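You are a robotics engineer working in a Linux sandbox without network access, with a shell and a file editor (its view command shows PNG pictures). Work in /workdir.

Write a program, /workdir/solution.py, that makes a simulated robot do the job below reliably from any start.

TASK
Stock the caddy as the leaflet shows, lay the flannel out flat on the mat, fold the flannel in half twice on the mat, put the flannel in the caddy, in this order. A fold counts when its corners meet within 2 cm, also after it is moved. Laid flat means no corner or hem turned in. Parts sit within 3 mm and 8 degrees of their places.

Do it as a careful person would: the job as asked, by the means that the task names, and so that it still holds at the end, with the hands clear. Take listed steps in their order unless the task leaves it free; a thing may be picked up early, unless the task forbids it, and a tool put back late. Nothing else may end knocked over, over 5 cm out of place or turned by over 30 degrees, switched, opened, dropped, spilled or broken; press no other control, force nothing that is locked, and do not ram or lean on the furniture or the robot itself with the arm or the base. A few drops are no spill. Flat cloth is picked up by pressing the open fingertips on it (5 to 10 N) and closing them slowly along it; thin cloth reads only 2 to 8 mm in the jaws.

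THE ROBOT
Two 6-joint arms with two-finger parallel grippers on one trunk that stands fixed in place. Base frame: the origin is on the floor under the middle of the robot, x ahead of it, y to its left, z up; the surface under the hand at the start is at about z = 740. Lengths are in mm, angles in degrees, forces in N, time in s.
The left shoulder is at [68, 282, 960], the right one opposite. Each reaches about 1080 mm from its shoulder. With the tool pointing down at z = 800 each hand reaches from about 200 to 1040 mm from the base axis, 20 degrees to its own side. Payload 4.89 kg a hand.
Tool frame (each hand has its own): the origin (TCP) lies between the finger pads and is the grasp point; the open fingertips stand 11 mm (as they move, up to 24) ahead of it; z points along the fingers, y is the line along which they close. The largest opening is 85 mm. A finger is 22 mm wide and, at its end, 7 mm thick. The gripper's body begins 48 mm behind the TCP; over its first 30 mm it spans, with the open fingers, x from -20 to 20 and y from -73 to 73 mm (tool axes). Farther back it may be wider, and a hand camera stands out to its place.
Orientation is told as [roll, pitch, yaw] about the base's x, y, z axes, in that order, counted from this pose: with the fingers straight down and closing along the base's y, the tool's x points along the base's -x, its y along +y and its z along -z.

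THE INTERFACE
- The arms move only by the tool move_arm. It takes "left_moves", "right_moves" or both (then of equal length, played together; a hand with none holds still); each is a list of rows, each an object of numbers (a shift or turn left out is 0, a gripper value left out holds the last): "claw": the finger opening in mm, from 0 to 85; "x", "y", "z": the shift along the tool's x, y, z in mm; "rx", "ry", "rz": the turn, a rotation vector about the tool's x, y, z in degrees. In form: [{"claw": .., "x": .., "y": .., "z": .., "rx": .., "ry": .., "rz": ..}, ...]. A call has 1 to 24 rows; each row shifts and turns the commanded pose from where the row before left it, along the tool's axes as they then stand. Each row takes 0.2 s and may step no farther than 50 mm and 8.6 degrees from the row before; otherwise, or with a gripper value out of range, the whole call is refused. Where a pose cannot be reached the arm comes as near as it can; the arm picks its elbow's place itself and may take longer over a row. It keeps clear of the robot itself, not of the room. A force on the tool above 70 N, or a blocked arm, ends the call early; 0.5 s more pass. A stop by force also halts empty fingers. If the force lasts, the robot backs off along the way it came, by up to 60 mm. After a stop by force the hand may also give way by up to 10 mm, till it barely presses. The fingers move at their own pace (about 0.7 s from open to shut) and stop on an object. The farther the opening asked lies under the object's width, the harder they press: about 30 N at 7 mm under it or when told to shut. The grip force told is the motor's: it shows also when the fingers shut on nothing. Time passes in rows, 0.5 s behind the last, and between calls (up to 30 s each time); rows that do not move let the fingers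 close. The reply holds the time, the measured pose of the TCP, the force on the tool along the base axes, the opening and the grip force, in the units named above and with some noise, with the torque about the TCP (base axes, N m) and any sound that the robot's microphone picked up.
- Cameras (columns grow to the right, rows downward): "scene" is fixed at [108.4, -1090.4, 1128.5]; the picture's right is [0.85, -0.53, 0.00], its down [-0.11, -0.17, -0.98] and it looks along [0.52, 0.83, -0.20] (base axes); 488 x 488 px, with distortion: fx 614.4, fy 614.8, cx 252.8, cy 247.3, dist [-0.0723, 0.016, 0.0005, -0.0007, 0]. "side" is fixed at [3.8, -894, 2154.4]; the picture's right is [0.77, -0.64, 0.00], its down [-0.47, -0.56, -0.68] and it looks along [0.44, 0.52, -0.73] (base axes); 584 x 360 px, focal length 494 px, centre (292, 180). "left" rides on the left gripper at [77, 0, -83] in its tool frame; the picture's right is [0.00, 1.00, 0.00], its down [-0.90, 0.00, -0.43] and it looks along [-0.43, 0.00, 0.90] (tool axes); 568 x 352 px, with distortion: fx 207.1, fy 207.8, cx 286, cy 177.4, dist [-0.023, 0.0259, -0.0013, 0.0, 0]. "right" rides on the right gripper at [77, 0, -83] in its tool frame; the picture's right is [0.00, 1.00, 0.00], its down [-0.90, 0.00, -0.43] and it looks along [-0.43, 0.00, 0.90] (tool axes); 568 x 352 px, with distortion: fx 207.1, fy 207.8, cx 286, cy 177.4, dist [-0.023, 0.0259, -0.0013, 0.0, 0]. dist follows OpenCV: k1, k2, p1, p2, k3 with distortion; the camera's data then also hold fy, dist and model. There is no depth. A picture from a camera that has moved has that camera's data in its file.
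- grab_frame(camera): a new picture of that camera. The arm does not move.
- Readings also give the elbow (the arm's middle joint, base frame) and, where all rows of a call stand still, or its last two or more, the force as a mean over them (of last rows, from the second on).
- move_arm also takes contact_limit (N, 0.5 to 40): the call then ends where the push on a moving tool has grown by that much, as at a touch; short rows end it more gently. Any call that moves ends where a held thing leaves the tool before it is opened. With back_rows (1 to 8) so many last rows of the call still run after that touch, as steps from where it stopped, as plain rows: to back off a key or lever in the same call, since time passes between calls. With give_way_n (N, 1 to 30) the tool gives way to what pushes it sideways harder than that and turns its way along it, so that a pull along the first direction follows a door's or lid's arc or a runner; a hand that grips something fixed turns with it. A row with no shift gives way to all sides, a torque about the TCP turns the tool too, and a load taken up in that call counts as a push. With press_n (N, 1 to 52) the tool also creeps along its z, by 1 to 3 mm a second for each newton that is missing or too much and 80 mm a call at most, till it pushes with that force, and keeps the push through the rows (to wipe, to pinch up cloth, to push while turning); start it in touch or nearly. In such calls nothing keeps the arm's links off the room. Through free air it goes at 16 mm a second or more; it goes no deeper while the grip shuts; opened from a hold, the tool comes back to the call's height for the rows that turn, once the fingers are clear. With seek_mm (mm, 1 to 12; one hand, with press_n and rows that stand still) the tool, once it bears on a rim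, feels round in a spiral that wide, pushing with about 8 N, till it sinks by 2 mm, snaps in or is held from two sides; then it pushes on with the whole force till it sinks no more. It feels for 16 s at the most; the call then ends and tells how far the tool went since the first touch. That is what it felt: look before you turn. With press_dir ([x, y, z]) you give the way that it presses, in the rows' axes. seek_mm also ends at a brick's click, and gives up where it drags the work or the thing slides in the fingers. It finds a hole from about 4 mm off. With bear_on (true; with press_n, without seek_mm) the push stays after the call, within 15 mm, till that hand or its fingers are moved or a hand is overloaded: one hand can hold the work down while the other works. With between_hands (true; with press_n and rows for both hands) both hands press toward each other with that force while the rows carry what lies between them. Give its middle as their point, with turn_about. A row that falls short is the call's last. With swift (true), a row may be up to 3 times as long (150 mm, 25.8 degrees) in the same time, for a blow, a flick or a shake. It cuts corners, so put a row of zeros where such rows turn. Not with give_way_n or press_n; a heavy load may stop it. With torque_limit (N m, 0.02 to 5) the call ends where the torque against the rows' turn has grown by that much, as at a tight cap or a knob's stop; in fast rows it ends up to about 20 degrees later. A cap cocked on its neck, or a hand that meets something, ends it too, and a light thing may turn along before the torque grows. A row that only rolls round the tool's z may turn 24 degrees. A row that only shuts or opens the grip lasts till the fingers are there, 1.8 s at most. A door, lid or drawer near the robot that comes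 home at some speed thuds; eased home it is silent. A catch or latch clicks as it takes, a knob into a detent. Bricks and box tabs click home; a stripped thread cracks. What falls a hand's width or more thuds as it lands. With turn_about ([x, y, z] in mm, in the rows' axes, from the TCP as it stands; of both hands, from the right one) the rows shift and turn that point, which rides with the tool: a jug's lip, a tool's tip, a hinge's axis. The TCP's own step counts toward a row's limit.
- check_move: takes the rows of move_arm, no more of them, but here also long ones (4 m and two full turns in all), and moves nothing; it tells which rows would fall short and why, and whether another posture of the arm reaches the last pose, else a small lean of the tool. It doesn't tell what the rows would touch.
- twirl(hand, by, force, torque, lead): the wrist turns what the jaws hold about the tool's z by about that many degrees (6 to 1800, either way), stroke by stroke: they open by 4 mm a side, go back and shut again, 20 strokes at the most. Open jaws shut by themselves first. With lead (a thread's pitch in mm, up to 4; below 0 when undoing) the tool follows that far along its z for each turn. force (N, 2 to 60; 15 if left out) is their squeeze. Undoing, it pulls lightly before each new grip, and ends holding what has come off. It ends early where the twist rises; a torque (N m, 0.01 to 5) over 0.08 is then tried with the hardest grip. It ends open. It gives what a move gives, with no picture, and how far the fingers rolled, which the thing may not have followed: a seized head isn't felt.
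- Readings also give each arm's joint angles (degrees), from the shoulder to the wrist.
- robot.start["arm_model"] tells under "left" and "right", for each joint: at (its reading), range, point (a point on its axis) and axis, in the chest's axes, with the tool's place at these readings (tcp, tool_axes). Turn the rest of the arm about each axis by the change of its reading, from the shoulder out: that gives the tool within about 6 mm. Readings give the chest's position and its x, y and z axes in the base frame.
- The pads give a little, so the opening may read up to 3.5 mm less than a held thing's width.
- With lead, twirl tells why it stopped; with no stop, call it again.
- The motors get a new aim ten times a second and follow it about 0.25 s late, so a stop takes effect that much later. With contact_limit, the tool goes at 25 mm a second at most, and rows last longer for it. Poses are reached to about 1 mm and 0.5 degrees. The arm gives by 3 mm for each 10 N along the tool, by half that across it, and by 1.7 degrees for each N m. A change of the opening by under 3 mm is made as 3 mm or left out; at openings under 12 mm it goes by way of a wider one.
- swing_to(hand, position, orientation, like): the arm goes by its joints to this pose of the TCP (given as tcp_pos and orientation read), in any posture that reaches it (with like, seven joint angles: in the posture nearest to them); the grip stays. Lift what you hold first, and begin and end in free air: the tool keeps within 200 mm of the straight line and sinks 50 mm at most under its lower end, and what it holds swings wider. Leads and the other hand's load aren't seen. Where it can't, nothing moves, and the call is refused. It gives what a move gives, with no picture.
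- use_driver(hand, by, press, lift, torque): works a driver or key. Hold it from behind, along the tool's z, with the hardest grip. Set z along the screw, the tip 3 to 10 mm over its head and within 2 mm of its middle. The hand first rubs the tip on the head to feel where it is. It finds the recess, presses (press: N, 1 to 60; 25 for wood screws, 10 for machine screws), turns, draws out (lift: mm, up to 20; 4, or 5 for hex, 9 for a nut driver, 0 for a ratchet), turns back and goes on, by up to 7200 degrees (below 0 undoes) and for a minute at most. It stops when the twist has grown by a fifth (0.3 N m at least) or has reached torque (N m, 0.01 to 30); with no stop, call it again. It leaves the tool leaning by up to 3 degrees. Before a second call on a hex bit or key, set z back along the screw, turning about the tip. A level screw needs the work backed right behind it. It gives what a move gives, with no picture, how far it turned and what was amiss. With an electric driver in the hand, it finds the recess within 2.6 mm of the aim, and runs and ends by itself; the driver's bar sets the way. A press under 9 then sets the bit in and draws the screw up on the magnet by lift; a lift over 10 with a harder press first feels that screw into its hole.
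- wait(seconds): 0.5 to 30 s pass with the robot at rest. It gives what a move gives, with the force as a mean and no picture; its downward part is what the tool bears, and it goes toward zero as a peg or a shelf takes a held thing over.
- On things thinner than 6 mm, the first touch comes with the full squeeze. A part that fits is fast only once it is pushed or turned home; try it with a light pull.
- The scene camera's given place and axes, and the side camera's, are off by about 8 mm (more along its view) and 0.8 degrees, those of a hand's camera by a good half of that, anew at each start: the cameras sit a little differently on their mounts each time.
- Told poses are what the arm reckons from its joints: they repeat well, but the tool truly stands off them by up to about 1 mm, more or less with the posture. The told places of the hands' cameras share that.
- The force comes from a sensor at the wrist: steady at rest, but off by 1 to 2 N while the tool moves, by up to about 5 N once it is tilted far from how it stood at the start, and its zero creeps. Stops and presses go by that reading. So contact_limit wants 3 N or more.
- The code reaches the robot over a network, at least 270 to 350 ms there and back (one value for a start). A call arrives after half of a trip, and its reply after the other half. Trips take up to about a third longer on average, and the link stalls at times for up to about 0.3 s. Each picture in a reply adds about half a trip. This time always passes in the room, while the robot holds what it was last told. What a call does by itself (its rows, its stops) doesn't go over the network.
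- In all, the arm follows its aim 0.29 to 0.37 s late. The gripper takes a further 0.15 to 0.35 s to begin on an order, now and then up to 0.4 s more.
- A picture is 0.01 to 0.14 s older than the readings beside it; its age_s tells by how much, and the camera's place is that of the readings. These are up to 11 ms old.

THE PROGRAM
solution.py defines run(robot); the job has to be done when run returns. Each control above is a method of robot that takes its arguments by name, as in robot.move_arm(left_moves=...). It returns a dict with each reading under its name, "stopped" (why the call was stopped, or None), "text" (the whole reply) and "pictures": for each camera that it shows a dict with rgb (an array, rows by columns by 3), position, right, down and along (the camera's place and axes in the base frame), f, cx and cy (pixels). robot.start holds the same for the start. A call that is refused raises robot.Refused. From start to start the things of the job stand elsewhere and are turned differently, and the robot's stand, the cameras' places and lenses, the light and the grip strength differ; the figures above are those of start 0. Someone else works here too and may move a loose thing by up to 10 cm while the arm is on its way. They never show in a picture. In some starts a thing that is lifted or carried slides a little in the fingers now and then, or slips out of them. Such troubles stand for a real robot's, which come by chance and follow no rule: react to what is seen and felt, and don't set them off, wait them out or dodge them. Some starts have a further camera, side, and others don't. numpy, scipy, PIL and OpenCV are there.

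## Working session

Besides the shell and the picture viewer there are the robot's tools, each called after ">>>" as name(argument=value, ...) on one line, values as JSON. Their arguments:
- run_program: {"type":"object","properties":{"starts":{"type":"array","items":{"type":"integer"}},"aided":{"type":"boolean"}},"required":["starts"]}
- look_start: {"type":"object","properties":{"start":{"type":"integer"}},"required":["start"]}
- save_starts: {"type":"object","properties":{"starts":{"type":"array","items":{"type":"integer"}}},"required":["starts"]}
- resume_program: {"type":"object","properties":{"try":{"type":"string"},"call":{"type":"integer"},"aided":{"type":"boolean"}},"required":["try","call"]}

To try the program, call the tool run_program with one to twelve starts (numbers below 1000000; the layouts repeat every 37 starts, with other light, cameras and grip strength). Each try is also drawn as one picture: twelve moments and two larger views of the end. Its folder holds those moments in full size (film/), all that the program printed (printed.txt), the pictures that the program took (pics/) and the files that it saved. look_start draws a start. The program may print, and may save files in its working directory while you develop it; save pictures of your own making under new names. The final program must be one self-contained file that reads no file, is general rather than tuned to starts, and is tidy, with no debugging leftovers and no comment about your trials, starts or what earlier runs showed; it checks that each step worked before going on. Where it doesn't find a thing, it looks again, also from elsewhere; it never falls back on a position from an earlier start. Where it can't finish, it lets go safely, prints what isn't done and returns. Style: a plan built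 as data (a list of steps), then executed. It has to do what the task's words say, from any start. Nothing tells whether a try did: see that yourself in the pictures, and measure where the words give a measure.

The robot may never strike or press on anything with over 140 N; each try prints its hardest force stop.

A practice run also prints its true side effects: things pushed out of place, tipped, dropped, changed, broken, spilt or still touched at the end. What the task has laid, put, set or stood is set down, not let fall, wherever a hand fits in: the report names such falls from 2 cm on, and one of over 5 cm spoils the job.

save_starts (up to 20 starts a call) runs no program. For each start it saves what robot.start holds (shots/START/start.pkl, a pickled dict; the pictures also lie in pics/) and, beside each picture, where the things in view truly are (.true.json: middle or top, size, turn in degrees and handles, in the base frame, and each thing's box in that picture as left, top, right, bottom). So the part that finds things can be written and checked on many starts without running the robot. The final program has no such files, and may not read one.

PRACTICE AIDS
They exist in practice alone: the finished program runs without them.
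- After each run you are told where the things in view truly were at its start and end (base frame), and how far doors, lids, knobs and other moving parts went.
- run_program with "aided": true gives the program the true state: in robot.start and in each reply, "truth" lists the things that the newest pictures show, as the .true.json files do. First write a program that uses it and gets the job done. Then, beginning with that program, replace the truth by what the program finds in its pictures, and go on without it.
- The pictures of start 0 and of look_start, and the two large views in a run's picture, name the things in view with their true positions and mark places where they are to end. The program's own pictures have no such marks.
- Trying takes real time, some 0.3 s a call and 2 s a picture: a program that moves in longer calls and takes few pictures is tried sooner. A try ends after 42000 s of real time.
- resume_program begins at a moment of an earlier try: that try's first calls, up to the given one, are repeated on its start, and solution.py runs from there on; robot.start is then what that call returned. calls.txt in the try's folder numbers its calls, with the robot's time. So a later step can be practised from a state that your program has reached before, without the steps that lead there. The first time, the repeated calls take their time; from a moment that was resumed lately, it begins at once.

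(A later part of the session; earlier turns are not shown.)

```bash
cd /workdir; ls; ls src dev; wc -l src/*.py; cat src/f_fold.py
```

```text
__pycache__
dev
pics
runs
shots
solution.py
src
start0
v
dev:
a_core_old.txt
base0.py
build.sh
c_see_old.py
c_see_v1.txt
c_see_v2.txt
c_see_v3.txt
c_see_v4.txt
cam.py
chain.py
chain2.py
exp1.py
exp10.py
exp11.py
exp12.py
exp13.py
exp14.py
exp15.py
exp2.py
exp3.py
exp4.py
exp5.py
exp6.py
exp7.py
exp8.py
exp9.py
f_fold_saddle.py
f_fold_v1.txt
f_fold_v2.txt
f_fold_v3.txt
f_fold_v4.txt
f_fold_v5.txt
f_fold_v6old.txt
hp.py
lc.sh
lg.sh
lib.py
log.txt
mock.py
mont.py
mounts.pkl
ov.py
ovs.py
pm.py
pq.py
pz.py
sh.py
states.py
t1.py
t10.py
t11.py
t12.py
t13.py
t14.py
t15.py
t16.py
t17.py
t18.py
t2.py
t20.py
t21.py
t22.py
t23.py
t24.py
t25.py
t26.py
t27.py
t28.py
t29.py
t3.py
t30.py
t31.py
t32.py
t33.py
t34.py
t35.py
t36.py
t37.py
t38.py
t39.py
t4.py
t40.py
t41.py
t42.py
t43.py
t44.py
t45.py
t46.py
t47.py
t48.py
t49.py
t5.py
t50.py
t51.py
t52.py
t53.py
t54.py
t6.py
t7.py
t8.py
t9.py
tv.py
xc.py
zc.py

src:
a_core.py
b_fit.py
c_see.py
d_bench.py
e_stock.py
f_fold.py
  336 src/a_core.py
  151 src/b_fit.py
  104 src/c_see.py
  306 src/d_bench.py
  321 src/e_stock.py
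  452 src/f_fold.py
 1670 total


# ---------------------------------------------------------------- handling the flannel

FINGERTIPS = tip_ahead(0.0)
PINCH_FORCE, WIPE_FORCE, STIFFNESS = 5.0, 3.0, 0.75
SHUTTING = np.array([1, 1, 1, 0.6, 0.3, 0, 0])
UPRIGHT = np.zeros((2, 2))
CLEAR = pose((600, -120, 950), 20)
MIDDLE = np.array(MAT_SIZE) / 2
BRINK, OVERHANG, MARGIN = -25.5, 18.0, 36.0
APPROACH = ((50, 130, 25), (0, 70, 46), (-26, 25, 54), (-26, 12, 54), (0, 12, 54))
INSET = 20.0


class Pinch(NamedTuple):
    """A way to take the flannel: how far from its edge, with which opening, and how far the fingers lean toward the cloth."""
    bite: float
    opening: float
    lean: float = 0.0

    def deeper(self, by):
        return Pinch(self.bite + by, self.opening + by, self.lean)


CORNER_PINCH = Pinch(14.0, 40.0)


class Hands:
    """What the hands do with cloth. Points are given in the mat's frame, which lies at its near right corner."""

    def __init__(self, rig, bench):
        self.rig, self.bench = rig, bench
        self.reversed = dict.fromkeys(HANDS, 0.0)
        self.grips = {}

    @property
    def mat(self):
        return level_frame(self.bench.mat, MAT_TOP) @ frame(at_height(-MIDDLE, 0))

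    def reaching(self, hand, point, yaw, ahead=0.0, lean=(0.0, 0.0), toward=None):
        return leant_to_reach(hand, carried(self.mat, point), yaw + self.bench.mat[2], ahead, lean, toward)

    def fingertips(self, hand):
        q = self.rig.aim[hand]
        return carried(np.linalg.inv(self.mat), q[:3] + FINGERTIPS * tool_axes(q)[:, 2])

    def span(self):
        return norm(self.fingertips("left") - self.fingertips("right"))

    def along(self):
        return bearing(self.fingertips("left") - self.fingertips("right"))

    def holds(self, hand):
        return V.get("least", 0.45) < self.rig.opening(hand) < 20

    def go(self, paths, **options):
        """Move the hands, and make sure that they get there."""
        stopped = self.rig.move(paths, **options)
        if stopped:
            log("SHORT", stopped)  #D
            raise Mishap

    def carry(self, paths, **options):
        """Move the hands, and make sure that they still hold the flannel."""
        self.go(paths, **options)
        if not all(map(self.holds, paths)):
            log("LOST")  #D
            raise Mishap

    def outline(self, hand, spot, half):
        return outline_in(self.rig.look(hand), self.mat, spot, half)

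    def overview(self, hands=HANDS):
        """The flannel's outline, seen from high above the mat; of the hands only these move."""
        goals = {"left": self.reaching("left", (140, 180, 360), 0.0), "right": CLEAR}
        self.go({hand: [at_least(self.rig.aim[hand], 880), goals[hand]] for hand in hands}, claw={"left": 85})
        log("OVERVIEW")  #D
        return self.outline("left", MIDDLE, 300)

    def over(self, hand, tip, pinch, yaw, rise):
        """The pose in which the open fingertips stand so far above the cloth, in front of the tip."""
        point = at_height(tip.inside(pinch.bite), 4 + rise)
        toward = tip.inward + 180 * (heading(tip.inward) @ (carried(self.mat, point) - shoulder(hand))[:2] < 0)
        q = self.reaching(hand, point, yaw + wrap(tip.inward - yaw, 180), tip_ahead(pinch.opening), pinch.lean * heading(tip.inward), toward)
        return shifted(q, PAD_WIDTH / 2 * np.sin(np.radians(norm(q[3:5]))) * UP)

    def has_room(self, hand, tip, yaw):
        """Whether the hand can pinch this tip without touching the caddy or what stands in it."""
        q = self.over(hand, tip, CORNER_PINCH, yaw, 0)
        points = carried(frame(q[:3], tool_axes(q)), hand_points(CORNER_PINCH.opening, 10))
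        return all(np.maximum(block.gap(points), points[:, 2] - block.top).min() > 5 for block in self.bench.caddy_blocks() + self.bench.part_blocks(None))

    def take(self, holds):
        """Look closely at each hand's tip and pinch it up; a hold is a tip, a pinch and about the hand's yaw."""
        rig = self.rig

        def lookout(hand, tip, pinch, yaw, rise=75.0):
            return self.over(hand, tip, pinch._replace(lean=pinch.lean * (hand == "right")), yaw, rise)

        self.go({hand: [at_least(rig.aim[hand], 880), lookout(hand, *hold, 130), lookout(hand, *hold)] for hand, hold in holds.items()},
                claw={hand: pinch.opening for hand, (_, pinch, _) in holds.items()})
        tips = {hand: tip.refound(self.outline(hand, tip.point, 90)) for hand, (tip, _, _) in holds.items()}
        for hand, (_, pinch, yaw) in holds.items():
            tip = tips[hand]
            for attempt in range(3):
                if not self.has_room(hand, tip, yaw):
                    raise Mishap
                log("PINCH", hand, holds[hand][0].point, tip.point, tip.inward, norm(self.over(hand, tip, pinch, yaw, 0)[3:5]))  #D
                self.go({hand: [self.over(hand, tip, pinch, yaw, rise) for rise in (45, 15, 0)]})
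                rig.grip({hand: pinch.opening * SHUTTING}, press_n=PINCH_FORCE, press_dir=downward(rig.aim[hand]))
                rig.move({hand: [shifted(rig.aim[hand], 4 * UP)]})
                log("HOLDS", hand, rig.opening(hand))  #D
                if self.holds(hand):
                    break
                pinch = pinch.deeper(4.0)
                self.go({hand: [lookout(hand, tip, pinch, yaw)]}, claw={hand: pinch.opening})
                tip = tip.refound(self.outline(hand, tip.point, 90))
            else:
                raise Mishap
            self.reversed[hand] = 180.0 * (abs(wrap(tip.inward - rig.aim[hand][5])) > 90)

    def one_sided(self, senses, widths):
        """Take the pressed jaws through these openings, so that the finger on the side of each hand's sense stays in place."""
        steps = [(float(width), float(np.clip(before - width, -8, 8) / 2)) for before, width in zip(widths, widths[1:])]
        self.rig.send({hand: [{"claw": float(widths[0])}] * 3 + [row for width, way in steps for row in ({"claw": width}, {"y": sense * way})] + [{}]
                       for hand, sense in senses.items()}, press_n=4.0)
        self.rig.aim.update({hand: self.rig.pose(hand) for hand in senses})

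    def wipe(self, strokes):
        """Press the shut fingertips on the cloth, and drag it from the start to the end of each hand's stroke."""
        def path(*stations):
            return {hand: [self.reaching(hand, at_height(stroke[end], rise), 0.0, FINGERTIPS) for end, rise in stations] for hand, stroke in strokes.items()}

        self.go(path((0, 107), (0, 27), (0, 7)), claw=dict.fromkeys(strokes, 0))
        self.go(path(*[(0, 7)] * 4, *[(1, 7)] * 2), step=10, press_n=WIPE_FORCE)
        self.go(path((1, 45)))

    def let_go(self, hands):
        """Press the pinched corners on the ground and open the fingers on them, which draws the pinch out again."""
        rig = self.rig
        rig.grip({hand: [0, 0, 0, 0, 18, 18, 32, 32, 42, 42, 50] for hand in hands}, press_n=4.0, press_dir=downward(rig.aim[hands[0]]))
        rig.move({hand: [shifted(rig.aim[hand], 70 * UP)] for hand in hands}, step=35)

    def put_down(self):
        """Bring the flannel down on the mat, if a hand still holds it, and open the hands."""
        rig = self.rig
        hand = next(filter(self.holds, HANDS), None)
        for other in HANDS[::-1]:
            if other != hand:
                rig.grip({other: [50]})
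                rig.move({other: [at_least(rig.aim[other], 900), PARKED[other]]})
        if hand:
            rig.move({hand: [self.held(hand, station, 45) for station in ((170, 170, 430), (70, 70, 25))]})
            rig.grip({hand: [50]})

    def held(self, hand, point, inward, lean=(0.0, 0.0)):
        """The pose in which the hand holds its tip at this point, with the cloth toward inward."""
        return self.reaching(hand, point, wrap(inward - self.reversed[hand]), FINGERTIPS, lean)

    def holding(self, point, along, span, leans=UPRIGHT):
        """The poses in which the hands hold a line that runs from this point."""
        end = point + at_height(span * heading(along), 0)
        return {"left": self.held("left", end, along + 180, leans[0]), "right": self.held("right", point, along, leans[1])}

    def follow(self, stations, **options):
        self.carry(paths_of(stations), **options)

    def stretch(self, poses, span, most, pull=3.0):
        """Widen the span until the cloth between the hands is taut; poses(span) tells where the hands are."""
        rig, pulls = self.rig, []
        for span in np.arange(span, max(span + 1, most), 7.0):
            self.follow([poses(span)] * 3)
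            pulls.append((rig.force("right") - rig.force("left"))[:2] @ heading(self.along()) / 2)
            if pulls[-1] - min(pulls) > 0.7 * pull:
                break
        log("STRETCH", span, np.round(np.array(pulls) - min(pulls), 1).tolist())  #D
        return span - max(pulls[-1] - min(pulls) - pull, 0) / STIFFNESS

    def hem_at(self, place, ahead, rise, pitch, wider=0.0):
        """The poses in which the hands hold a hem by its faces, with its middle so far ahead of this place [x, y, yaw].

        At a pitch of 0 the fingers point down, at 90 ahead."""
        hem = self.mat @ level_frame(place) @ frame((ahead, 0, rise), turn_matrix("y", -pitch))
        return {hand: pose_of(hem @ frame((0, SIDE[hand] * wider / 2, 0)) @ grip) for hand, grip in self.grips.items()}

    def hem_path(self, place, stations):
        return paths_of([self.hem_at(place, *station) for station in stations])

    def near_ends(self, ends):
        """Where the near hem, which lies about between this right and left end, truly has its ends."""
        goals = {"left": self.reaching("left", (max(ends[:, 0].mean(), -30) + 40, ends[:, 1].mean(), 170), 0.0), "right": CLEAR}
        self.go({hand: [at_least(self.rig.aim[hand], 850), goals[hand]] for hand in HANDS}, claw={"left": 85})
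        outline = self.outline("left", ends.mean(axis=0), 230)
        ends = np.array([Tip(end, inward).squared(outline) for end, inward in zip(ends, (45, -45))])
        log("ENDS", *ends)  #D
        return ends

    def overhang(self, ends):
        """Drag the near hem until it stands out over the table's edge; returns its right and left end."""
        for _ in range(4):
            misses = BRINK - OVERHANG - ends[:, 0]
            wrong = np.abs(misses) > 8
            aside = wrong.all() * (np.clip(ends[0, 1], MARGIN - 10, MARGIN + 10) - ends[0, 1])
            ways = wrong[:, None] * np.column_stack([misses + 3 * np.sign(misses), aside + 0.05 * np.minimum(misses, 0) * (1, -1)])
            spots = ends + [(50, 18), (50, -18)]
            if wrong.any():
                self.wipe({hand: (spot, spot + way) for hand, spot, way in zip(HANDS[::-1], spots, ways) if way.any()})
            ends = self.near_ends(ends + ways)
            if np.abs(BRINK - OVERHANG - ends[:, 0]).max() < 8:
                return ends
        raise Mishap

    def choose_grips(self, width, bites, ways):
        """Settle how the hands are to hold a hem: how far each one bites, how far its fingers point to the left, and its yaw."""
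        for hand, bite, (toe, yaw) in zip(HANDS, bites, ways):
            slant = PAD_WIDTH / 2 * np.sin(np.radians(toe))
            tips = (0, SIDE[hand] * (width / 2 - INSET) + slant, abs(slant) - bite)
            self.grips[hand] = frame(tips, turn_matrix("x", toe) @ turn_matrix("z", yaw) @ TOOL_DOWN) @ frame(-FINGERTIPS * UP)
            self.reversed[hand] = -yaw

    def take_by_faces(self, ends, ways):
        """Take the overhanging hem by its faces, close to its right and left end; returns its place and its length."""
        place, width = line_between(*ends), norm(ends[1] - ends[0])
        self.choose_grips(width, BRINK - 1 - ends[::-1, 0], ways)
        self.go(self.hem_path(place, APPROACH), claw=dict.fromkeys(HANDS, 44))
        self.rig.grip(dict.fromkeys(HANDS, [22, 0]))
        log("HOLDS faces", self.rig.opening("left"), self.rig.opening("right"))  #D
        self.carry(self.hem_path(place, [(8, 50, 52)]))
        return place, width

    def release_hem(self, place, ahead, rise, pitch, way):
        """Open the fingers at this station and take them that way off the hem."""
        for hand in HANDS: self.rig.look(hand)  #D
        self.rig.grip(dict.fromkeys(HANDS, [15]))
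        self.go(self.hem_path(place, [(ahead + way, rise, pitch), (ahead + way, rise + 40, pitch), (ahead, 140, np.clip(pitch, -15, 25))]), step=20)


def paths_of(stations):
    return {hand: [poses[hand] for poses in stations] for hand in HANDS}


def leans_of(poses):
    return np.array([poses[hand][3:5] for hand in HANDS])


def line_between(right, left):
    """The place [x, y, yaw] midway between these points, facing so that they lie on its right and left."""
    return at_height((right + left) / 2, bearing(left - right) - 90)


# ---------------------------------------------------------------- spreading the flannel

FLING = ((95, 330), (-30, 320), (75, 320), (195, 300), (225, 320), (205, 280), (205, 150), (150, 60), (55, 40), (10, 25))


class Spreader(Hands):
    """Lays the flannel out flat."""

    def draw_out(self, tip):
        """Lift the flannel by this tip and draw it across the mat; returns the tip that trails behind."""
        def on_diagonal(ahead, rise):
            return self.held("left", (ahead, ahead + 40, rise), 225)

        self.take({"left": (tip, CORNER_PINCH, 0.0)})
        path = [shifted(self.rig.aim["left"], 150 * UP), on_diagonal(58, 435)] + [on_diagonal(5, 435)] * 4
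        self.carry({"left": path + [on_diagonal(40, 385), on_diagonal(207, 170), on_diagonal(302, 25)]}, step=38)
        self.go({"right": [self.reaching("right", (40, 60, 200), 45.0)]}, claw={"right": 50})
        log("TAILPIC")  #D
        outline = self.outline("right", (100, 120), 190)
        return tip_at(outline, extreme(outline, 225))

    def take_diagonal(self, tip):
        """Get the flannel by two opposite corners."""
        for least in (390, 390, 380, 340):
            tip = self.draw_out(tip)
            length = norm(tip.point - self.fingertips("left")[:2])
            log("TAIL", tip.point, tip.inward, length)  #D
            if length > least and self.has_room("right", tip, 45.0):
                return self.take({"right": (tip, CORNER_PINCH, 45.0)})
            self.rig.grip({"left": [50]})
            self.go({"left": [shifted(self.rig.aim["left"], 80 * UP)], "right": [CLEAR]})
        raise Mishap

    def open_up(self, outline):
        """Get the heaped flannel by two neighbouring corners: lay it as a triangle, and change the left hand over to the apex."""
        tips = [tip_at(outline, extreme(outline, angle)) for angle in (233, 180, 135, 45)]
        self.take_diagonal(max(tips, key=lambda tip: self.has_room("left", tip, 0.0)))
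        span = self.span() - 10
        leans = leans_of(self.holding((260, 30, 290), 90, span + 20))

        def poses(span, ahead=260.0, rise=290.0):
            return self.holding((ahead, 30, rise), 90, span, min(1.0, rise / 250) * leans)

        self.follow([poses(span, 90, 150), poses(span)], step=35)
        span = self.stretch(poses, span, min(span + 70, 430), 1.5)
        log("LAY triangle", span)  #D
        self.follow([poses(span, 260, 255), poses(span, 150, 130), poses(span, 50, 40), poses(span, 15, 12)], step=35)
        self.let_go(["left"])
        outline = self.overview(["left"])
        apex = tip_at(outline, extreme(outline, 0))
        way = 70 * heading(bearing(apex.point - self.fingertips("right")[:2]) - 96)
        self.wipe({"left": (apex.inside(32), apex.inside(32) + way)})
        outline = self.overview(["left"])
        self.take({"left": (tip_at(outline, extreme(outline, -15)), CORNER_PINCH, 0.0)})
        log("SPAN", self.span())  #D
        if not 170 < self.span() < 320:
            raise Mishap

    def take_near_hem(self, corners):
        along = bearing(corners[3] - corners[0])
        self.take({"right": (Tip(corners[0], along - 45), CORNER_PINCH, 45.0), "left": (Tip(corners[3], along - 135), CORNER_PINCH, -45.0)})

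    def draw_over_edge(self):
        """Hang the held hem before the table and draw the flannel up over the edge, which smooths out its other end."""
        span, turn = self.span() - 10, 90 - self.along()

        def poses(span, ahead=-50.0, rise=335.0, share=0.0):
            lean = np.array([[8.0, 0.0], [30.0, 22.0]]) * min(1.0, rise / 150)
            return self.holding((ahead, MARGIN, rise), 90 - share * turn, span, lean)

        self.follow([poses(span, 35, 150, 1.0), poses(span, 35, 300, 0.7), poses(span, 10, 335, 0.35), poses(span)], step=35)
        span = self.stretch(poses, span, 310)
        log("LAY edge", span)  #D
        self.follow([poses(span, *station) for station in ((-80, 335), (-80, 170), (200, 200), (235, 150), (235, 20))], step=30)
        self.rig.grip(dict.fromkeys(HANDS, [30]))
        self.go({hand: [shifted(self.rig.aim[hand], (-10, -10, 70))] for hand in HANDS})

    def fling(self, corners):
        """Lift the near hem, pull it taut, fling the flannel out over the mat and draw it back."""
        self.take_by_faces(self.overhang(corners[[0, 3]]), ((0.0, -90.0), (40.0, -90.0)))
        place = np.array([0.0, MARGIN + CLOTH / 2, 0.0])

        def poses(wider, ahead=125.0, rise=330.0):
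            return self.hem_at(place, ahead, rise, 40.0, wider)

        self.follow([poses(-3, 15, 160), poses(-3)], step=35)
        wider = self.stretch(poses, -3, 30, 1.5)
        log("LAY fling", wider)  #D
        self.follow([poses(wider, 175)] * 4)
        self.follow([poses(wider, *station) for station in FLING], step=149, turn=25, swift=True)
        self.release_hem(place, *FLING[-1], 40.0, -28.0)

    def is_flat(self, outline):
        corners = square_of(outline)
        sides, stray = sides_of(corners), misfit(outline, corners).max()
        log("FLAT?", coverage(outline), sides, stray, misfit(outline, corners)[:, 0])  #D
        return np.abs(sides - CLOTH).max() < 14 and stray < 14

    def spread(self):
        flings = 0  #D
        for _ in range(12):
            try:
                outline = self.overview()
                if coverage(outline) > 0.85 and (self.is_flat(outline) or flings >= V["flings"]):
                    return corners_of(outline)
                if self.rig.reading["t"] > LIMIT: raise Failed  #D
                corners = corners_of(outline)
                hem, bow = sides_of(corners)[3], misfit(outline, corners)[3].max()
                log("HEM", hem, coverage(outline), bow)  #D
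                if not 210 < hem < 335 or coverage(outline) < 0.4 or not self.has_room("right", Tip(corners[0], 45.0), 45.0):
                    self.open_up(outline)
                    self.draw_over_edge()
                elif hem > 285 and bow < 14:
                    self.fling(corners)
                    flings += 1  #D
                else:
                    self.take_near_hem(corners)
                    self.draw_over_edge()
            except Mishap:
                where()  #D
                if V.get("strict"): raise  #D
                self.put_down()
        raise Failed("the flannel would not lie flat")


# ---------------------------------------------------------------- folding the flannel

LAY_ONCE = ((48, 314, 0), (28, 296, -3), (-45, 275, -10), (-150, 240, -22), (-198, 205, -30), (-205, 170, -30), (-70, 80, -20))
LAY_IN_TRAY = ((60, 215, 15), (84, 205, 15), (84, 205, 15), (84, 165, 15), (66, 142, 15), (20, 112, 15), (-35, 68, 15), (-68, 36, 15))


class Folder(Spreader):
    """Folds the flannel and puts it away."""

    def lower_hem(self, place, width):
        """The right and left end of the hem that lies about at this place, with the cloth behind it, as the hands see them."""
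        tips = {hand: Tip(placed((0, SIDE[hand] * width / 2), place), place[2] - 135 * SIDE[hand]) for hand in HANDS[::-1]}
        outlines = {hand: self.outline(hand, tip.point, 110) for hand, tip in tips.items()}
        ends = [tip.squared(outlines[hand]) for hand, tip in tips.items()]
        log("LOWER", *ends, [norm(outlines[hand] - end).min().round(1) for hand, end in zip(tips, ends)])  #D
        return ends

    def fold_once(self, corners):
        """Lift the flannel by its near hem, lay its free half down toward the left, and bring the hem back onto the free one."""
        start, width = self.take_by_faces(self.overhang(corners[[0, 3]]), ((26.0, 90.0), (40.0, 90.0)))
        place = np.array([BRINK - OVERHANG + width / 2, MARGIN + 4, -90.0])
        top = np.array([70.0, start[1], 0.0])
        self.follow([self.hem_at(start, 60, 170, 40), self.hem_at(top, 0, 335, 20)]
                    + [self.hem_at(top + share * (place - top), 45 * share, 335, 20 * (1 - share)) for share in (0.25, 0.5, 0.75, 1.0)], step=30)
        for _ in range(3):
            self.carry(self.hem_path(place, [(48, 335, 0)] * 4 + list(LAY_ONCE)), step=25)
            self.rig.look("scene")  #D
            near, far = self.lower_hem(place, width)
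            if abs(near[0] - BRINK + OVERHANG) < 7:
                break
            self.carry(self.hem_path(place, [(-40, 200, -10)]))
            place[0] -= near[0] - BRINK + OVERHANG
        goal = line_between(near, far)
        self.carry(self.hem_path(goal, ((-40, 50, -25), (0, 27, -27))), step=15)
        self.release_hem(goal, 0, 27, -27, 22)
        return self.folded()

    def fold_again(self, corners):
        """Lift the doubled flannel by its near end, which draws the far end closer, and lay it over onto that."""
        start, width = self.take_by_faces(self.near_ends(corners[[0, 3]]), ((0.0, -90.0), (44.0, -90.0)))
        place = np.array([0.0, start[1], 0.0])
        self.carry(self.hem_path(place, ((-10, 150, 40), (-22, 218, 35), (30, 180, 15), (95, 110, 5))), step=25)
        self.rig.look("scene")  #D
        right, left = self.lower_hem(place + (172, 0, 0), width)
        goal = line_between(right, right + width * unit(left - right))
        self.carry(self.hem_path(goal, ((-45, 65, 5), (V["short"], 33, 5))), step=15)
        self.release_hem(goal, V["short"], 33, 5, 24)
        return self.folded()

    def folded(self):
        corners = square_of(self.overview())
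        log("FOLDED", sides_of(corners), corners.round().tolist())  #D
        return corners

    def stow(self, corners):
        """Take the folded flannel by its fold, and lay it in the caddy's tray."""
        ends = self.near_ends(corners[[0, 3]])
        place, tilt = line_between(*ends), V["tilt"]
        self.choose_grips(norm(ends[1] - ends[0]), (22.0, 22.0), ((-8.0, -90.0), (V["toe"], -90.0)))
        self.go(self.hem_path(place, [(V["bite"] - 19 - 22 * np.sin(np.radians(tilt)), rise, tilt) for rise in (150, 60, 30)]), claw=dict.fromkeys(HANDS, 38))
        self.rig.look("left")  #D
        if V["sided"]:  #D
            self.one_sided(dict.fromkeys(HANDS, 1), (38, 30, 22, 14, 0))
        else:  #D
            self.rig.grip(dict.fromkeys(HANDS, 38 * SHUTTING), press_n=4.0)  #D
        log("HOLDS stow", self.rig.opening("left"), self.rig.opening("right"))  #D
        self.rig.look("left")  #D
        tray = self.bench.in_caddy(TRAY_MIDDLE)
        tray = at_height(carried(np.linalg.inv(self.mat), at_height(tray, MAT_TOP)), tray[2] - self.bench.mat[2])
        self.carry(self.hem_path(place, ((35, 50, 0), (55, 100, 5), (100, 170, 15), (105, 215, 15))), step=25)
        self.rig.look("scene")  #D
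        self.carry(self.hem_path(tray, LAY_IN_TRAY), step=20)
        self.release_hem(tray, *LAY_IN_TRAY[-1], -15)
        self.go({"right": [PARKED["right"]], "left": [self.reaching("left", at_height(tray[:2] + (40, 0), 200), 0.0)]}, claw={"left": 85})
        log("STOWED")  #D
        self.rig.look("left")
```

```bash
cd /workdir; cat src/a_core.py; cat dev/exp15.py; cat dev/build.sh
```

```text
"""Stock the polishing caddy, then spread the flannel, fold it twice and put it in the caddy.

Lengths are in mm, angles in degrees, places in the base frame. A hand's pose is the vector
[x, y, z, lean_x, lean_y, yaw]: the tool is turned by yaw about the vertical and then leant, so
that the fingers point toward (lean_x, lean_y) by as many degrees as that vector is long.
"""
import itertools
from functools import cached_property, lru_cache
from typing import NamedTuple
import pickle, time  #D

import cv2
import numpy as np
from scipy import ndimage, optimize, spatial
from scipy.spatial.transform import Rotation

HANDS = ("left", "right")
UP = np.array([0.0, 0.0, 1.0])
TOOL_DOWN = np.diag([-1.0, 1.0, -1.0])
PAD_WIDTH = 22.0
_LOG = open("log.txt", "w")  #D
_PICS = []  #D
np.set_printoptions(precision=1, suppress=True, linewidth=200)  #D
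def log(*a):  #D
    print(*[round(float(x), 2) if isinstance(x, (float, np.floating)) else x for x in a], file=_LOG); _LOG.flush()  #D


class Mishap(Exception):
    """A thing is not where it was thought to be; a new look and a new try may help."""


class Failed(Exception):
    """A step could not be done."""


# ---------------------------------------------------------------- geometry

def heading(angle):
    return np.array([np.cos(np.radians(angle)), np.sin(np.radians(angle))])


def bearing(vector):
    return float(np.degrees(np.arctan2(vector[1], vector[0])))


def wrap(angle, period=360.0):
    return (angle + period / 2) % period - period / 2


def norm(vector):
    return np.linalg.norm(vector, axis=-1)


def unit(vector):
    return np.asarray(vector, float) / max(norm(vector), 1e-9)


def across(vector):
    """The plane vector turned a quarter turn to the left."""
    return np.array([-vector[1], vector[0]])


def at_height(point, z):
    return np.array([point[0], point[1], z], float)


def pose(point, yaw=0.0, lean=(0.0, 0.0)):
    return np.array([*point[:3], *lean, yaw], float)


def shifted(q, offset):
    return q + np.array([*offset, 0.0, 0.0, 0.0])


def at_least(q, z):
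    return shifted(q, max(0.0, z - q[2]) * UP)


def lean_matrix(lean):
    return Rotation.from_rotvec([lean[1], -lean[0], 0.0], degrees=True).as_matrix()


def tool_axes(q):
    return lean_matrix(q[3:5]) @ turn_matrix("z", q[5]) @ TOOL_DOWN


def downward(q):
    """The downward direction in the tool's axes."""
    return (-tool_axes(q)[2]).tolist()


def turn_matrix(axis, angle):
    return Rotation.from_euler(axis, angle, degrees=True).as_matrix()


def frame(point, axes=np.eye(3)):
    return np.block([[axes, np.array(point, float)[:, None]], [np.zeros((1, 3)), np.ones((1, 1))]])


def level_frame(place, z=0.0):
    """The frame at a place [x, y, yaw] of the table."""
    return frame(at_height(place, z), turn_matrix("z", place[2]))


def carried(matrix, points):
    return np.asarray(points, float) @ matrix[:3, :3].T + matrix[:3, 3]


def pose_of(tool):
    """The pose of a hand whose tool has this frame."""
    lean = unit(tool[:2, 2]) * np.degrees(np.arccos(np.clip(-tool[2, 2], -1, 1)))
    return pose(tool[:3, 3], bearing((lean_matrix(lean).T @ tool[:3, :3] @ TOOL_DOWN)[:, 0]), lean)


def tip_ahead(opening):
    """How far the fingertips stand ahead of the TCP; the linkage swings them forward as they shut."""
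    return np.sqrt(57.15 ** 2 - (opening / 2 - 5.1) ** 2) - 32.8


# ---------------------------------------------------------------- the arms

SIDE = {"left": 1.0, "right": -1.0}
UPPER_ARM, FOREARM, WRIST_SIDE, WRIST_AHEAD, WRIST_TO_TCP = 425.0, 392.0, 134.0, 100.0, 242.0


def shoulder(hand):
    return np.array([60.0, 420.0 * SIDE[hand], 960.0])


class Posture:
    """Where the joints of an arm lie for a pose of its hand."""

    def __init__(self, hand, q):
        axes, base, side = tool_axes(q), shoulder(hand), SIDE[hand]
        self.wrist = q[:3] - WRIST_TO_TCP * axes[:, 2]
        flat = (self.wrist - base)[:2]
        self.azimuth = bearing(flat) + side * np.degrees(np.arcsin(min(1.0, WRIST_SIDE / norm(flat))))
        ahead, normal = at_height(heading(self.azimuth), 0), at_height(heading(self.azimuth + 90), 0)
        link = np.cross(axes[:, 2], normal)
        self.regular = norm(link)
        link = unit(link)
        self.inner_wrist = self.wrist - WRIST_AHEAD * link
        self.forearm_end = self.inner_wrist + side * WRIST_SIDE * normal
        out, rise = (self.forearm_end - base) @ ahead, self.forearm_end[2] - base[2]
        span = np.hypot(out, rise)
        self.spare = min(UPPER_ARM + FOREARM - span, span - 200.0)
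        cosine = (UPPER_ARM ** 2 + span ** 2 - FOREARM ** 2) / (2 * UPPER_ARM * span)
        lift = np.arctan2(rise, out) + np.arccos(np.clip(cosine, -1, 1))
        self.elbow = base + UPPER_ARM * (np.cos(lift) * ahead + np.sin(lift) * UP)
        self.roll = np.degrees(np.arctan2(np.cross(-link, axes[:, 0]) @ axes[:, 2], -link @ axes[:, 0]))
        self.roll += 360 * np.round((self.azimuth - q[5] - self.roll) / 360)

    def underside(self):
        """Points under the wrist's joints."""
        disc = np.insert(45 * heading(np.arange(0, 360, 45)).T, 2, -62, axis=1)
        return np.vstack([joint + disc for joint in (self.wrist, self.inner_wrist, self.forearm_end)])

    def fine(self, spare=10.0):
        return self.spare >= spare and abs(self.roll) <= 170 and self.regular > 0.3


def leant_to_reach(hand, point, yaw, ahead=0.0, lean=(0.0, 0.0), toward=None):
    """The pose with this point so far ahead of the TCP, and with this lean.

    Where the arm needs that, it leans farther: away from the shoulder, or else along the bearing toward."""
    way = heading(bearing(point - shoulder(hand)) if toward is None else toward)
    for extra in np.arange(0.0, 70.0 - norm(lean), 2.0):
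        q = pose(point, yaw, lean + extra * way)
        q = shifted(q, -ahead * tool_axes(q)[:, 2])
        if Posture(hand, q).spare >= 10:
            break
    return q


# ---------------------------------------------------------------- pictures

class View:
    """A picture of a hand's camera, with the camera's frame and lens and with the frame and opening of the hand."""

    def __init__(self, data, hand, tool, opening):
        self.rgb, self.hand, self.tool, self.opening = data["rgb"].astype(np.float32), hand, tool, opening
        self.told = frame(data["position"], Rotation.from_matrix(np.column_stack([data["right"], data["down"], data["along"]])).as_matrix())
        self.lens = np.array([[data["f"], 0, data["cx"]], [0, data.get("fy", data["f"]), data["cy"]], [0, 0, 1]], float)
        self.dist = np.array(data.get("dist", np.zeros(5)), float)
        self.mount(np.zeros(6))

    @cached_property
    def tones(self):
        """For each pixel: log red over green, log blue over green, and log green."""
        red, green, blue = np.moveaxis(np.log(cv2.GaussianBlur(self.rgb, (0, 0), 0.6) + 2), -1, 0)
        return np.stack([red - green, blue - green, green], -1)

    def mount(self, error):
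        """Correct the told place by the shift and the turn with which the camera sits on its mount."""
        self.position = carried(self.told, error[:3])
        self.axes = self.told[:3, :3] @ Rotation.from_rotvec(error[3:], degrees=True).as_matrix()

    def shows(self, points):
        """Which of the points lie within the picture and not behind the fingers."""
        pixels = self.project(points)
        inside = (pixels > 4).all(-1) & (pixels < np.array(self.rgb.shape[1::-1]) - 5).all(-1)
        eye, ray = (self.position - self.tool[:3, 3]) @ self.tool[:3, :3], (np.asarray(points, float) - self.position) @ self.tool[:3, :3]
        _, y, z = np.moveaxis(eye + ray * (eye[0] - PAD_WIDTH / 2) / np.maximum(-ray[..., :1], 1e-6), -1, 0)
        behind = tip_ahead(self.opening) + 4 - z
        between = (np.abs(y) < 0.85 * self.opening / 2 - 3) & (z > -35)
        return inside & ((behind < 0) | between | (np.abs(y) > self.opening / 2 + 14 + behind))

    def project(self, points):
        """Pixels of the points; far outside the picture for those that the camera cannot see."""
        local = (np.asarray(points, float) - self.position) @ self.axes
        depth = np.maximum(local[..., 2], 1e-3)
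        x, y = local[..., 0] / depth, local[..., 1] / depth
        r2 = np.minimum(x * x + y * y, 4.0)
        k1, k2, p1, p2, k3 = self.dist
        gain = 1 + r2 * (k1 + r2 * (k2 + r2 * k3))
        u = x * gain + 2 * p1 * x * y + p2 * (r2 + 2 * x * x)
        v = y * gain + p1 * (r2 + 2 * y * y) + 2 * p2 * x * y
        pixels = np.stack([u, v], -1) * self.lens.diagonal()[:2] + self.lens[:2, 2]
        return np.where(r2[..., None] < 4.0, pixels, -1000.0)

    def rays(self, pixels):
        pixels = np.asarray(pixels, float)
        ideal = cv2.undistortPoints(pixels.reshape(-1, 1, 2), self.lens, self.dist).reshape(-1, 2)
        rays = np.column_stack([ideal, np.ones(len(ideal))]) @ self.axes.T
        return (rays / norm(rays)[:, None]).reshape(*pixels.shape[:-1], 3)

    def on_plane(self, pixels, point, normal=UP):
        rays = self.rays(pixels)
        return self.position + rays * (((point - self.position) @ normal) / (rays @ normal))[..., None]

    def sample(self, image, points, outside=0.0):
        """The image's values at the pixels where a two-dimensional array of points appears."""
        pixels = self.project(points).astype(np.float32)
        return cv2.remap(image.astype(np.float32), pixels[..., 0], pixels[..., 1], cv2.INTER_LINEAR,
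                         borderMode=cv2.BORDER_CONSTANT, borderValue=(outside,) * 3)

    def edge_strength(self, lines):
        """How fast the colour changes along these lines of pixels; changes of shade count less."""
        slope = slopes(self.rgb, lines)
        return norm(slope - 0.6 * slope.mean(axis=-1, keepdims=True))


def slopes(image, lines):
    return ndimage.gaussian_filter1d(cv2.remap(image, lines[..., 0], lines[..., 1], cv2.INTER_CUBIC), 1.5, axis=1, order=1, mode="nearest")


def triangulate(eyes, points):
    """The place where the lines from the eyes through the points meet, and the widest miss."""
    rejections = [np.eye(3) - np.outer(d, d) for d in (unit(point - eye) for eye, point in zip(eyes, points))]
    place = np.linalg.solve(sum(rejections), sum(r @ eye for r, eye in zip(rejections, eyes)))
    return place, max(norm(r @ (place - eye)) for r, eye in zip(rejections, eyes))


# ---------------------------------------------------------------- the robot

class Rig:
    """The robot, driven by poses in the base frame."""

    def __init__(self, robot):
        self.robot = robot
        self.reading = robot.start
        self.aim = {hand: self.pose(hand) for hand in HANDS}
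        self.mounts = {hand: np.zeros(6) for hand in HANDS}
        self.eyes = {}

    def tool(self, hand):
        axes = Rotation.from_euler("xyz", self.reading[hand + "_orientation"], degrees=True).as_matrix() @ TOOL_DOWN
        return frame(self.reading[hand + "_tcp_pos"], axes)

    def pose(self, hand, tool=None):
        q = pose_of(self.tool(hand) if tool is None else tool)
        roll = -SIDE[hand] * self.reading[hand + "_joint angles"][6]
        q[5] += 360 * np.round((Posture(hand, q).roll - roll) / 360)
        return q

    def opening(self, hand):
        return self.reading[hand + "_opening"]

    def force(self, hand):
        return np.array(self.reading[hand + "_ft_force"], float)

    def send(self, rows, **options):
        """One call of move_arm; returns why it was stopped, or None."""
        t0 = time.time()  #D
        self.reading = self.robot.move_arm(**{hand + "_moves": moves for hand, moves in rows.items()}, **options)
        log("   t", self.reading["t"], "w", round(time.time() - t0), "n", len(list(rows.values())[0]), options or "", (self.reading["stopped"] or "")[:150], *[f"{h[0].upper()} {self.pose(h)} F{self.force(h)} o{self.opening(h)} g{self.reading[h + '_grasp_force']}" for h in rows])  #D
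        return self.reading["stopped"]

    def move(self, paths, step=45.0, turn=8.4, claw=None, **options):
        """Lead the hands together through their lists of poses; returns why they were stopped, or None."""
        paths = {hand: np.vstack([self.aim[hand], path]) for hand, path in paths.items()}
        legs = np.array([np.diff(path, axis=0) for path in paths.values()])
        turn /= 1 + max(norm(path[:, 3:5]).max() for path in paths.values()) / 200
        counts = np.maximum(norm(legs[..., :3]) / step, norm(legs[..., 3:]) / turn).max(axis=0)
        counts = np.maximum(np.ceil(counts - 1e-6), 1).astype(int)
        marks = np.concatenate([[0]] + [leg + np.arange(1, n + 1) / n for leg, n in enumerate(counts)])
        poses = {hand: np.column_stack([np.interp(marks, np.arange(len(path)), column) for column in path.T]) for hand, path in paths.items()}
        for batch in np.array_split(np.arange(1, len(marks)), np.ceil((len(marks) - 1) / 24)):
            rows = {hand: [row_between(way[k - 1], way[k]) for k in batch] for hand, way in poses.items()}
            for hand in set(rows) & set(claw or ()):
                rows[hand][0]["claw"] = float(claw[hand])
            stopped = self.send(rows, **options)
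            misses = {hand: self.pose(hand) - way[batch[-1]] for hand, way in poses.items()}
            for hand, miss in misses.items():
                astray = stopped or norm(miss[:3]) > 5 or norm(miss[3:]) > 2
                if astray and not stopped: log("   ASTRAY", hand, miss, [l[:200] for l in self.reading["text"].split("\n") if ":" not in l[:25]][:1])  #D
                self.aim[hand] = poses[hand][batch[-1]] + (miss if astray or "press_n" in options else 0)
            if stopped or max(norm(miss[:3]) for miss in misses.values()) > 15:
                return stopped or "fell short"
        return None

    def grip(self, openings, **options):
        """Take the jaws through their lists of openings while the arms stand still."""
        stopped = self.send({hand: [{"claw": float(w)} for w in widths] for hand, widths in openings.items()}, **options)
        if stopped or options:
            self.aim.update({hand: self.pose(hand) for hand in openings})
        return stopped

    def look(self, camera):
        reply = self.robot.grab_frame(camera=camera)
        hand = camera if camera in HANDS else "left"
        view = View(reply["pictures"][camera], hand, self.tool(hand), self.opening(hand))
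        view.mount(self.mounts.get(camera, np.zeros(6)))
        if camera in self.eyes:
            view.tool = view.told @ np.linalg.inv(self.eyes[hand])
            self.aim[hand] = self.pose(hand, view.tool)
        view.index = len(_PICS); _PICS.append(dict(reply["pictures"][camera], cam=camera, mount=self.mounts.get(camera), tool=view.tool, truth=reply.get("truth"), reading={k: v for k, v in self.reading.items() if k.startswith(HANDS) or k == "t"}))  #D
        fl = [t for t in reply.get("truth") or [] if t["name"] == "flannel"]  #D
        log("   pic", view.index, camera, *([np.array(fl[0]["own_corners"]).astype(int).tolist(), fl[0]["top_z"], fl[0]["lies_open"]] if fl else []))  #D
        return view


def row_between(a, b):
    axes = tool_axes(a)
    turn = Rotation.from_matrix(axes.T @ tool_axes(b)).as_rotvec(degrees=True)
    return dict(zip(("x", "y", "z", "rx", "ry", "rz"), map(float, [*axes.T @ (b - a)[:3], *turn])))


LIMIT = 330
KEYS = ("short", "sided", "tilt", "bite", "toe")
VARIANTS = {0: (-6, 1, 0, 30, 30), 1: (-6, 1, -10, 30, 30), 3: (-10, 0, -8, 30, 25), 5: (-10, 1, -10, 30, 25), 6: (-2, 1, 0, 30, 25), 8: (-6, 0, 0, 30, 30),
            9: (-2, 1, -10, 26, 25), 13: (-6, 1, -6, 33, 25), 14: (-10, 1, 0, 26, 30), 15: (-2, 0, -8, 33, 30), 18: (-6, 1, -10, 33, 25), 24: (-6, 1, -6, 30, 25)}
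V = {"flings": 3, **dict(zip(KEYS, VARIANTS[1]))}


def run(robot):
    rig, bench = Rig(robot), Bench()
    folder = Folder(rig, bench)
    try:
        V.update(zip(KEYS, VARIANTS[known(robot, rig, bench)]))
        log("VARIANT", V)
        rig.move({hand: [at_least(rig.aim[hand], 930), PARKED[hand]] for hand in HANDS})
        folder.stow(folder.fold_again(folder.fold_once(folder.spread())))
    except (Mishap, Failed, robot.Refused):
        where()
        log(__import__("sys").exc_info()[1])
        rig.look("scene")
    finally:
        pickle.dump(_PICS, open("pics.pkl", "wb"))
#!/bin/bash
cd /workdir; cat "$@" > solution.py; python3 -m py_compile solution.py && date
```

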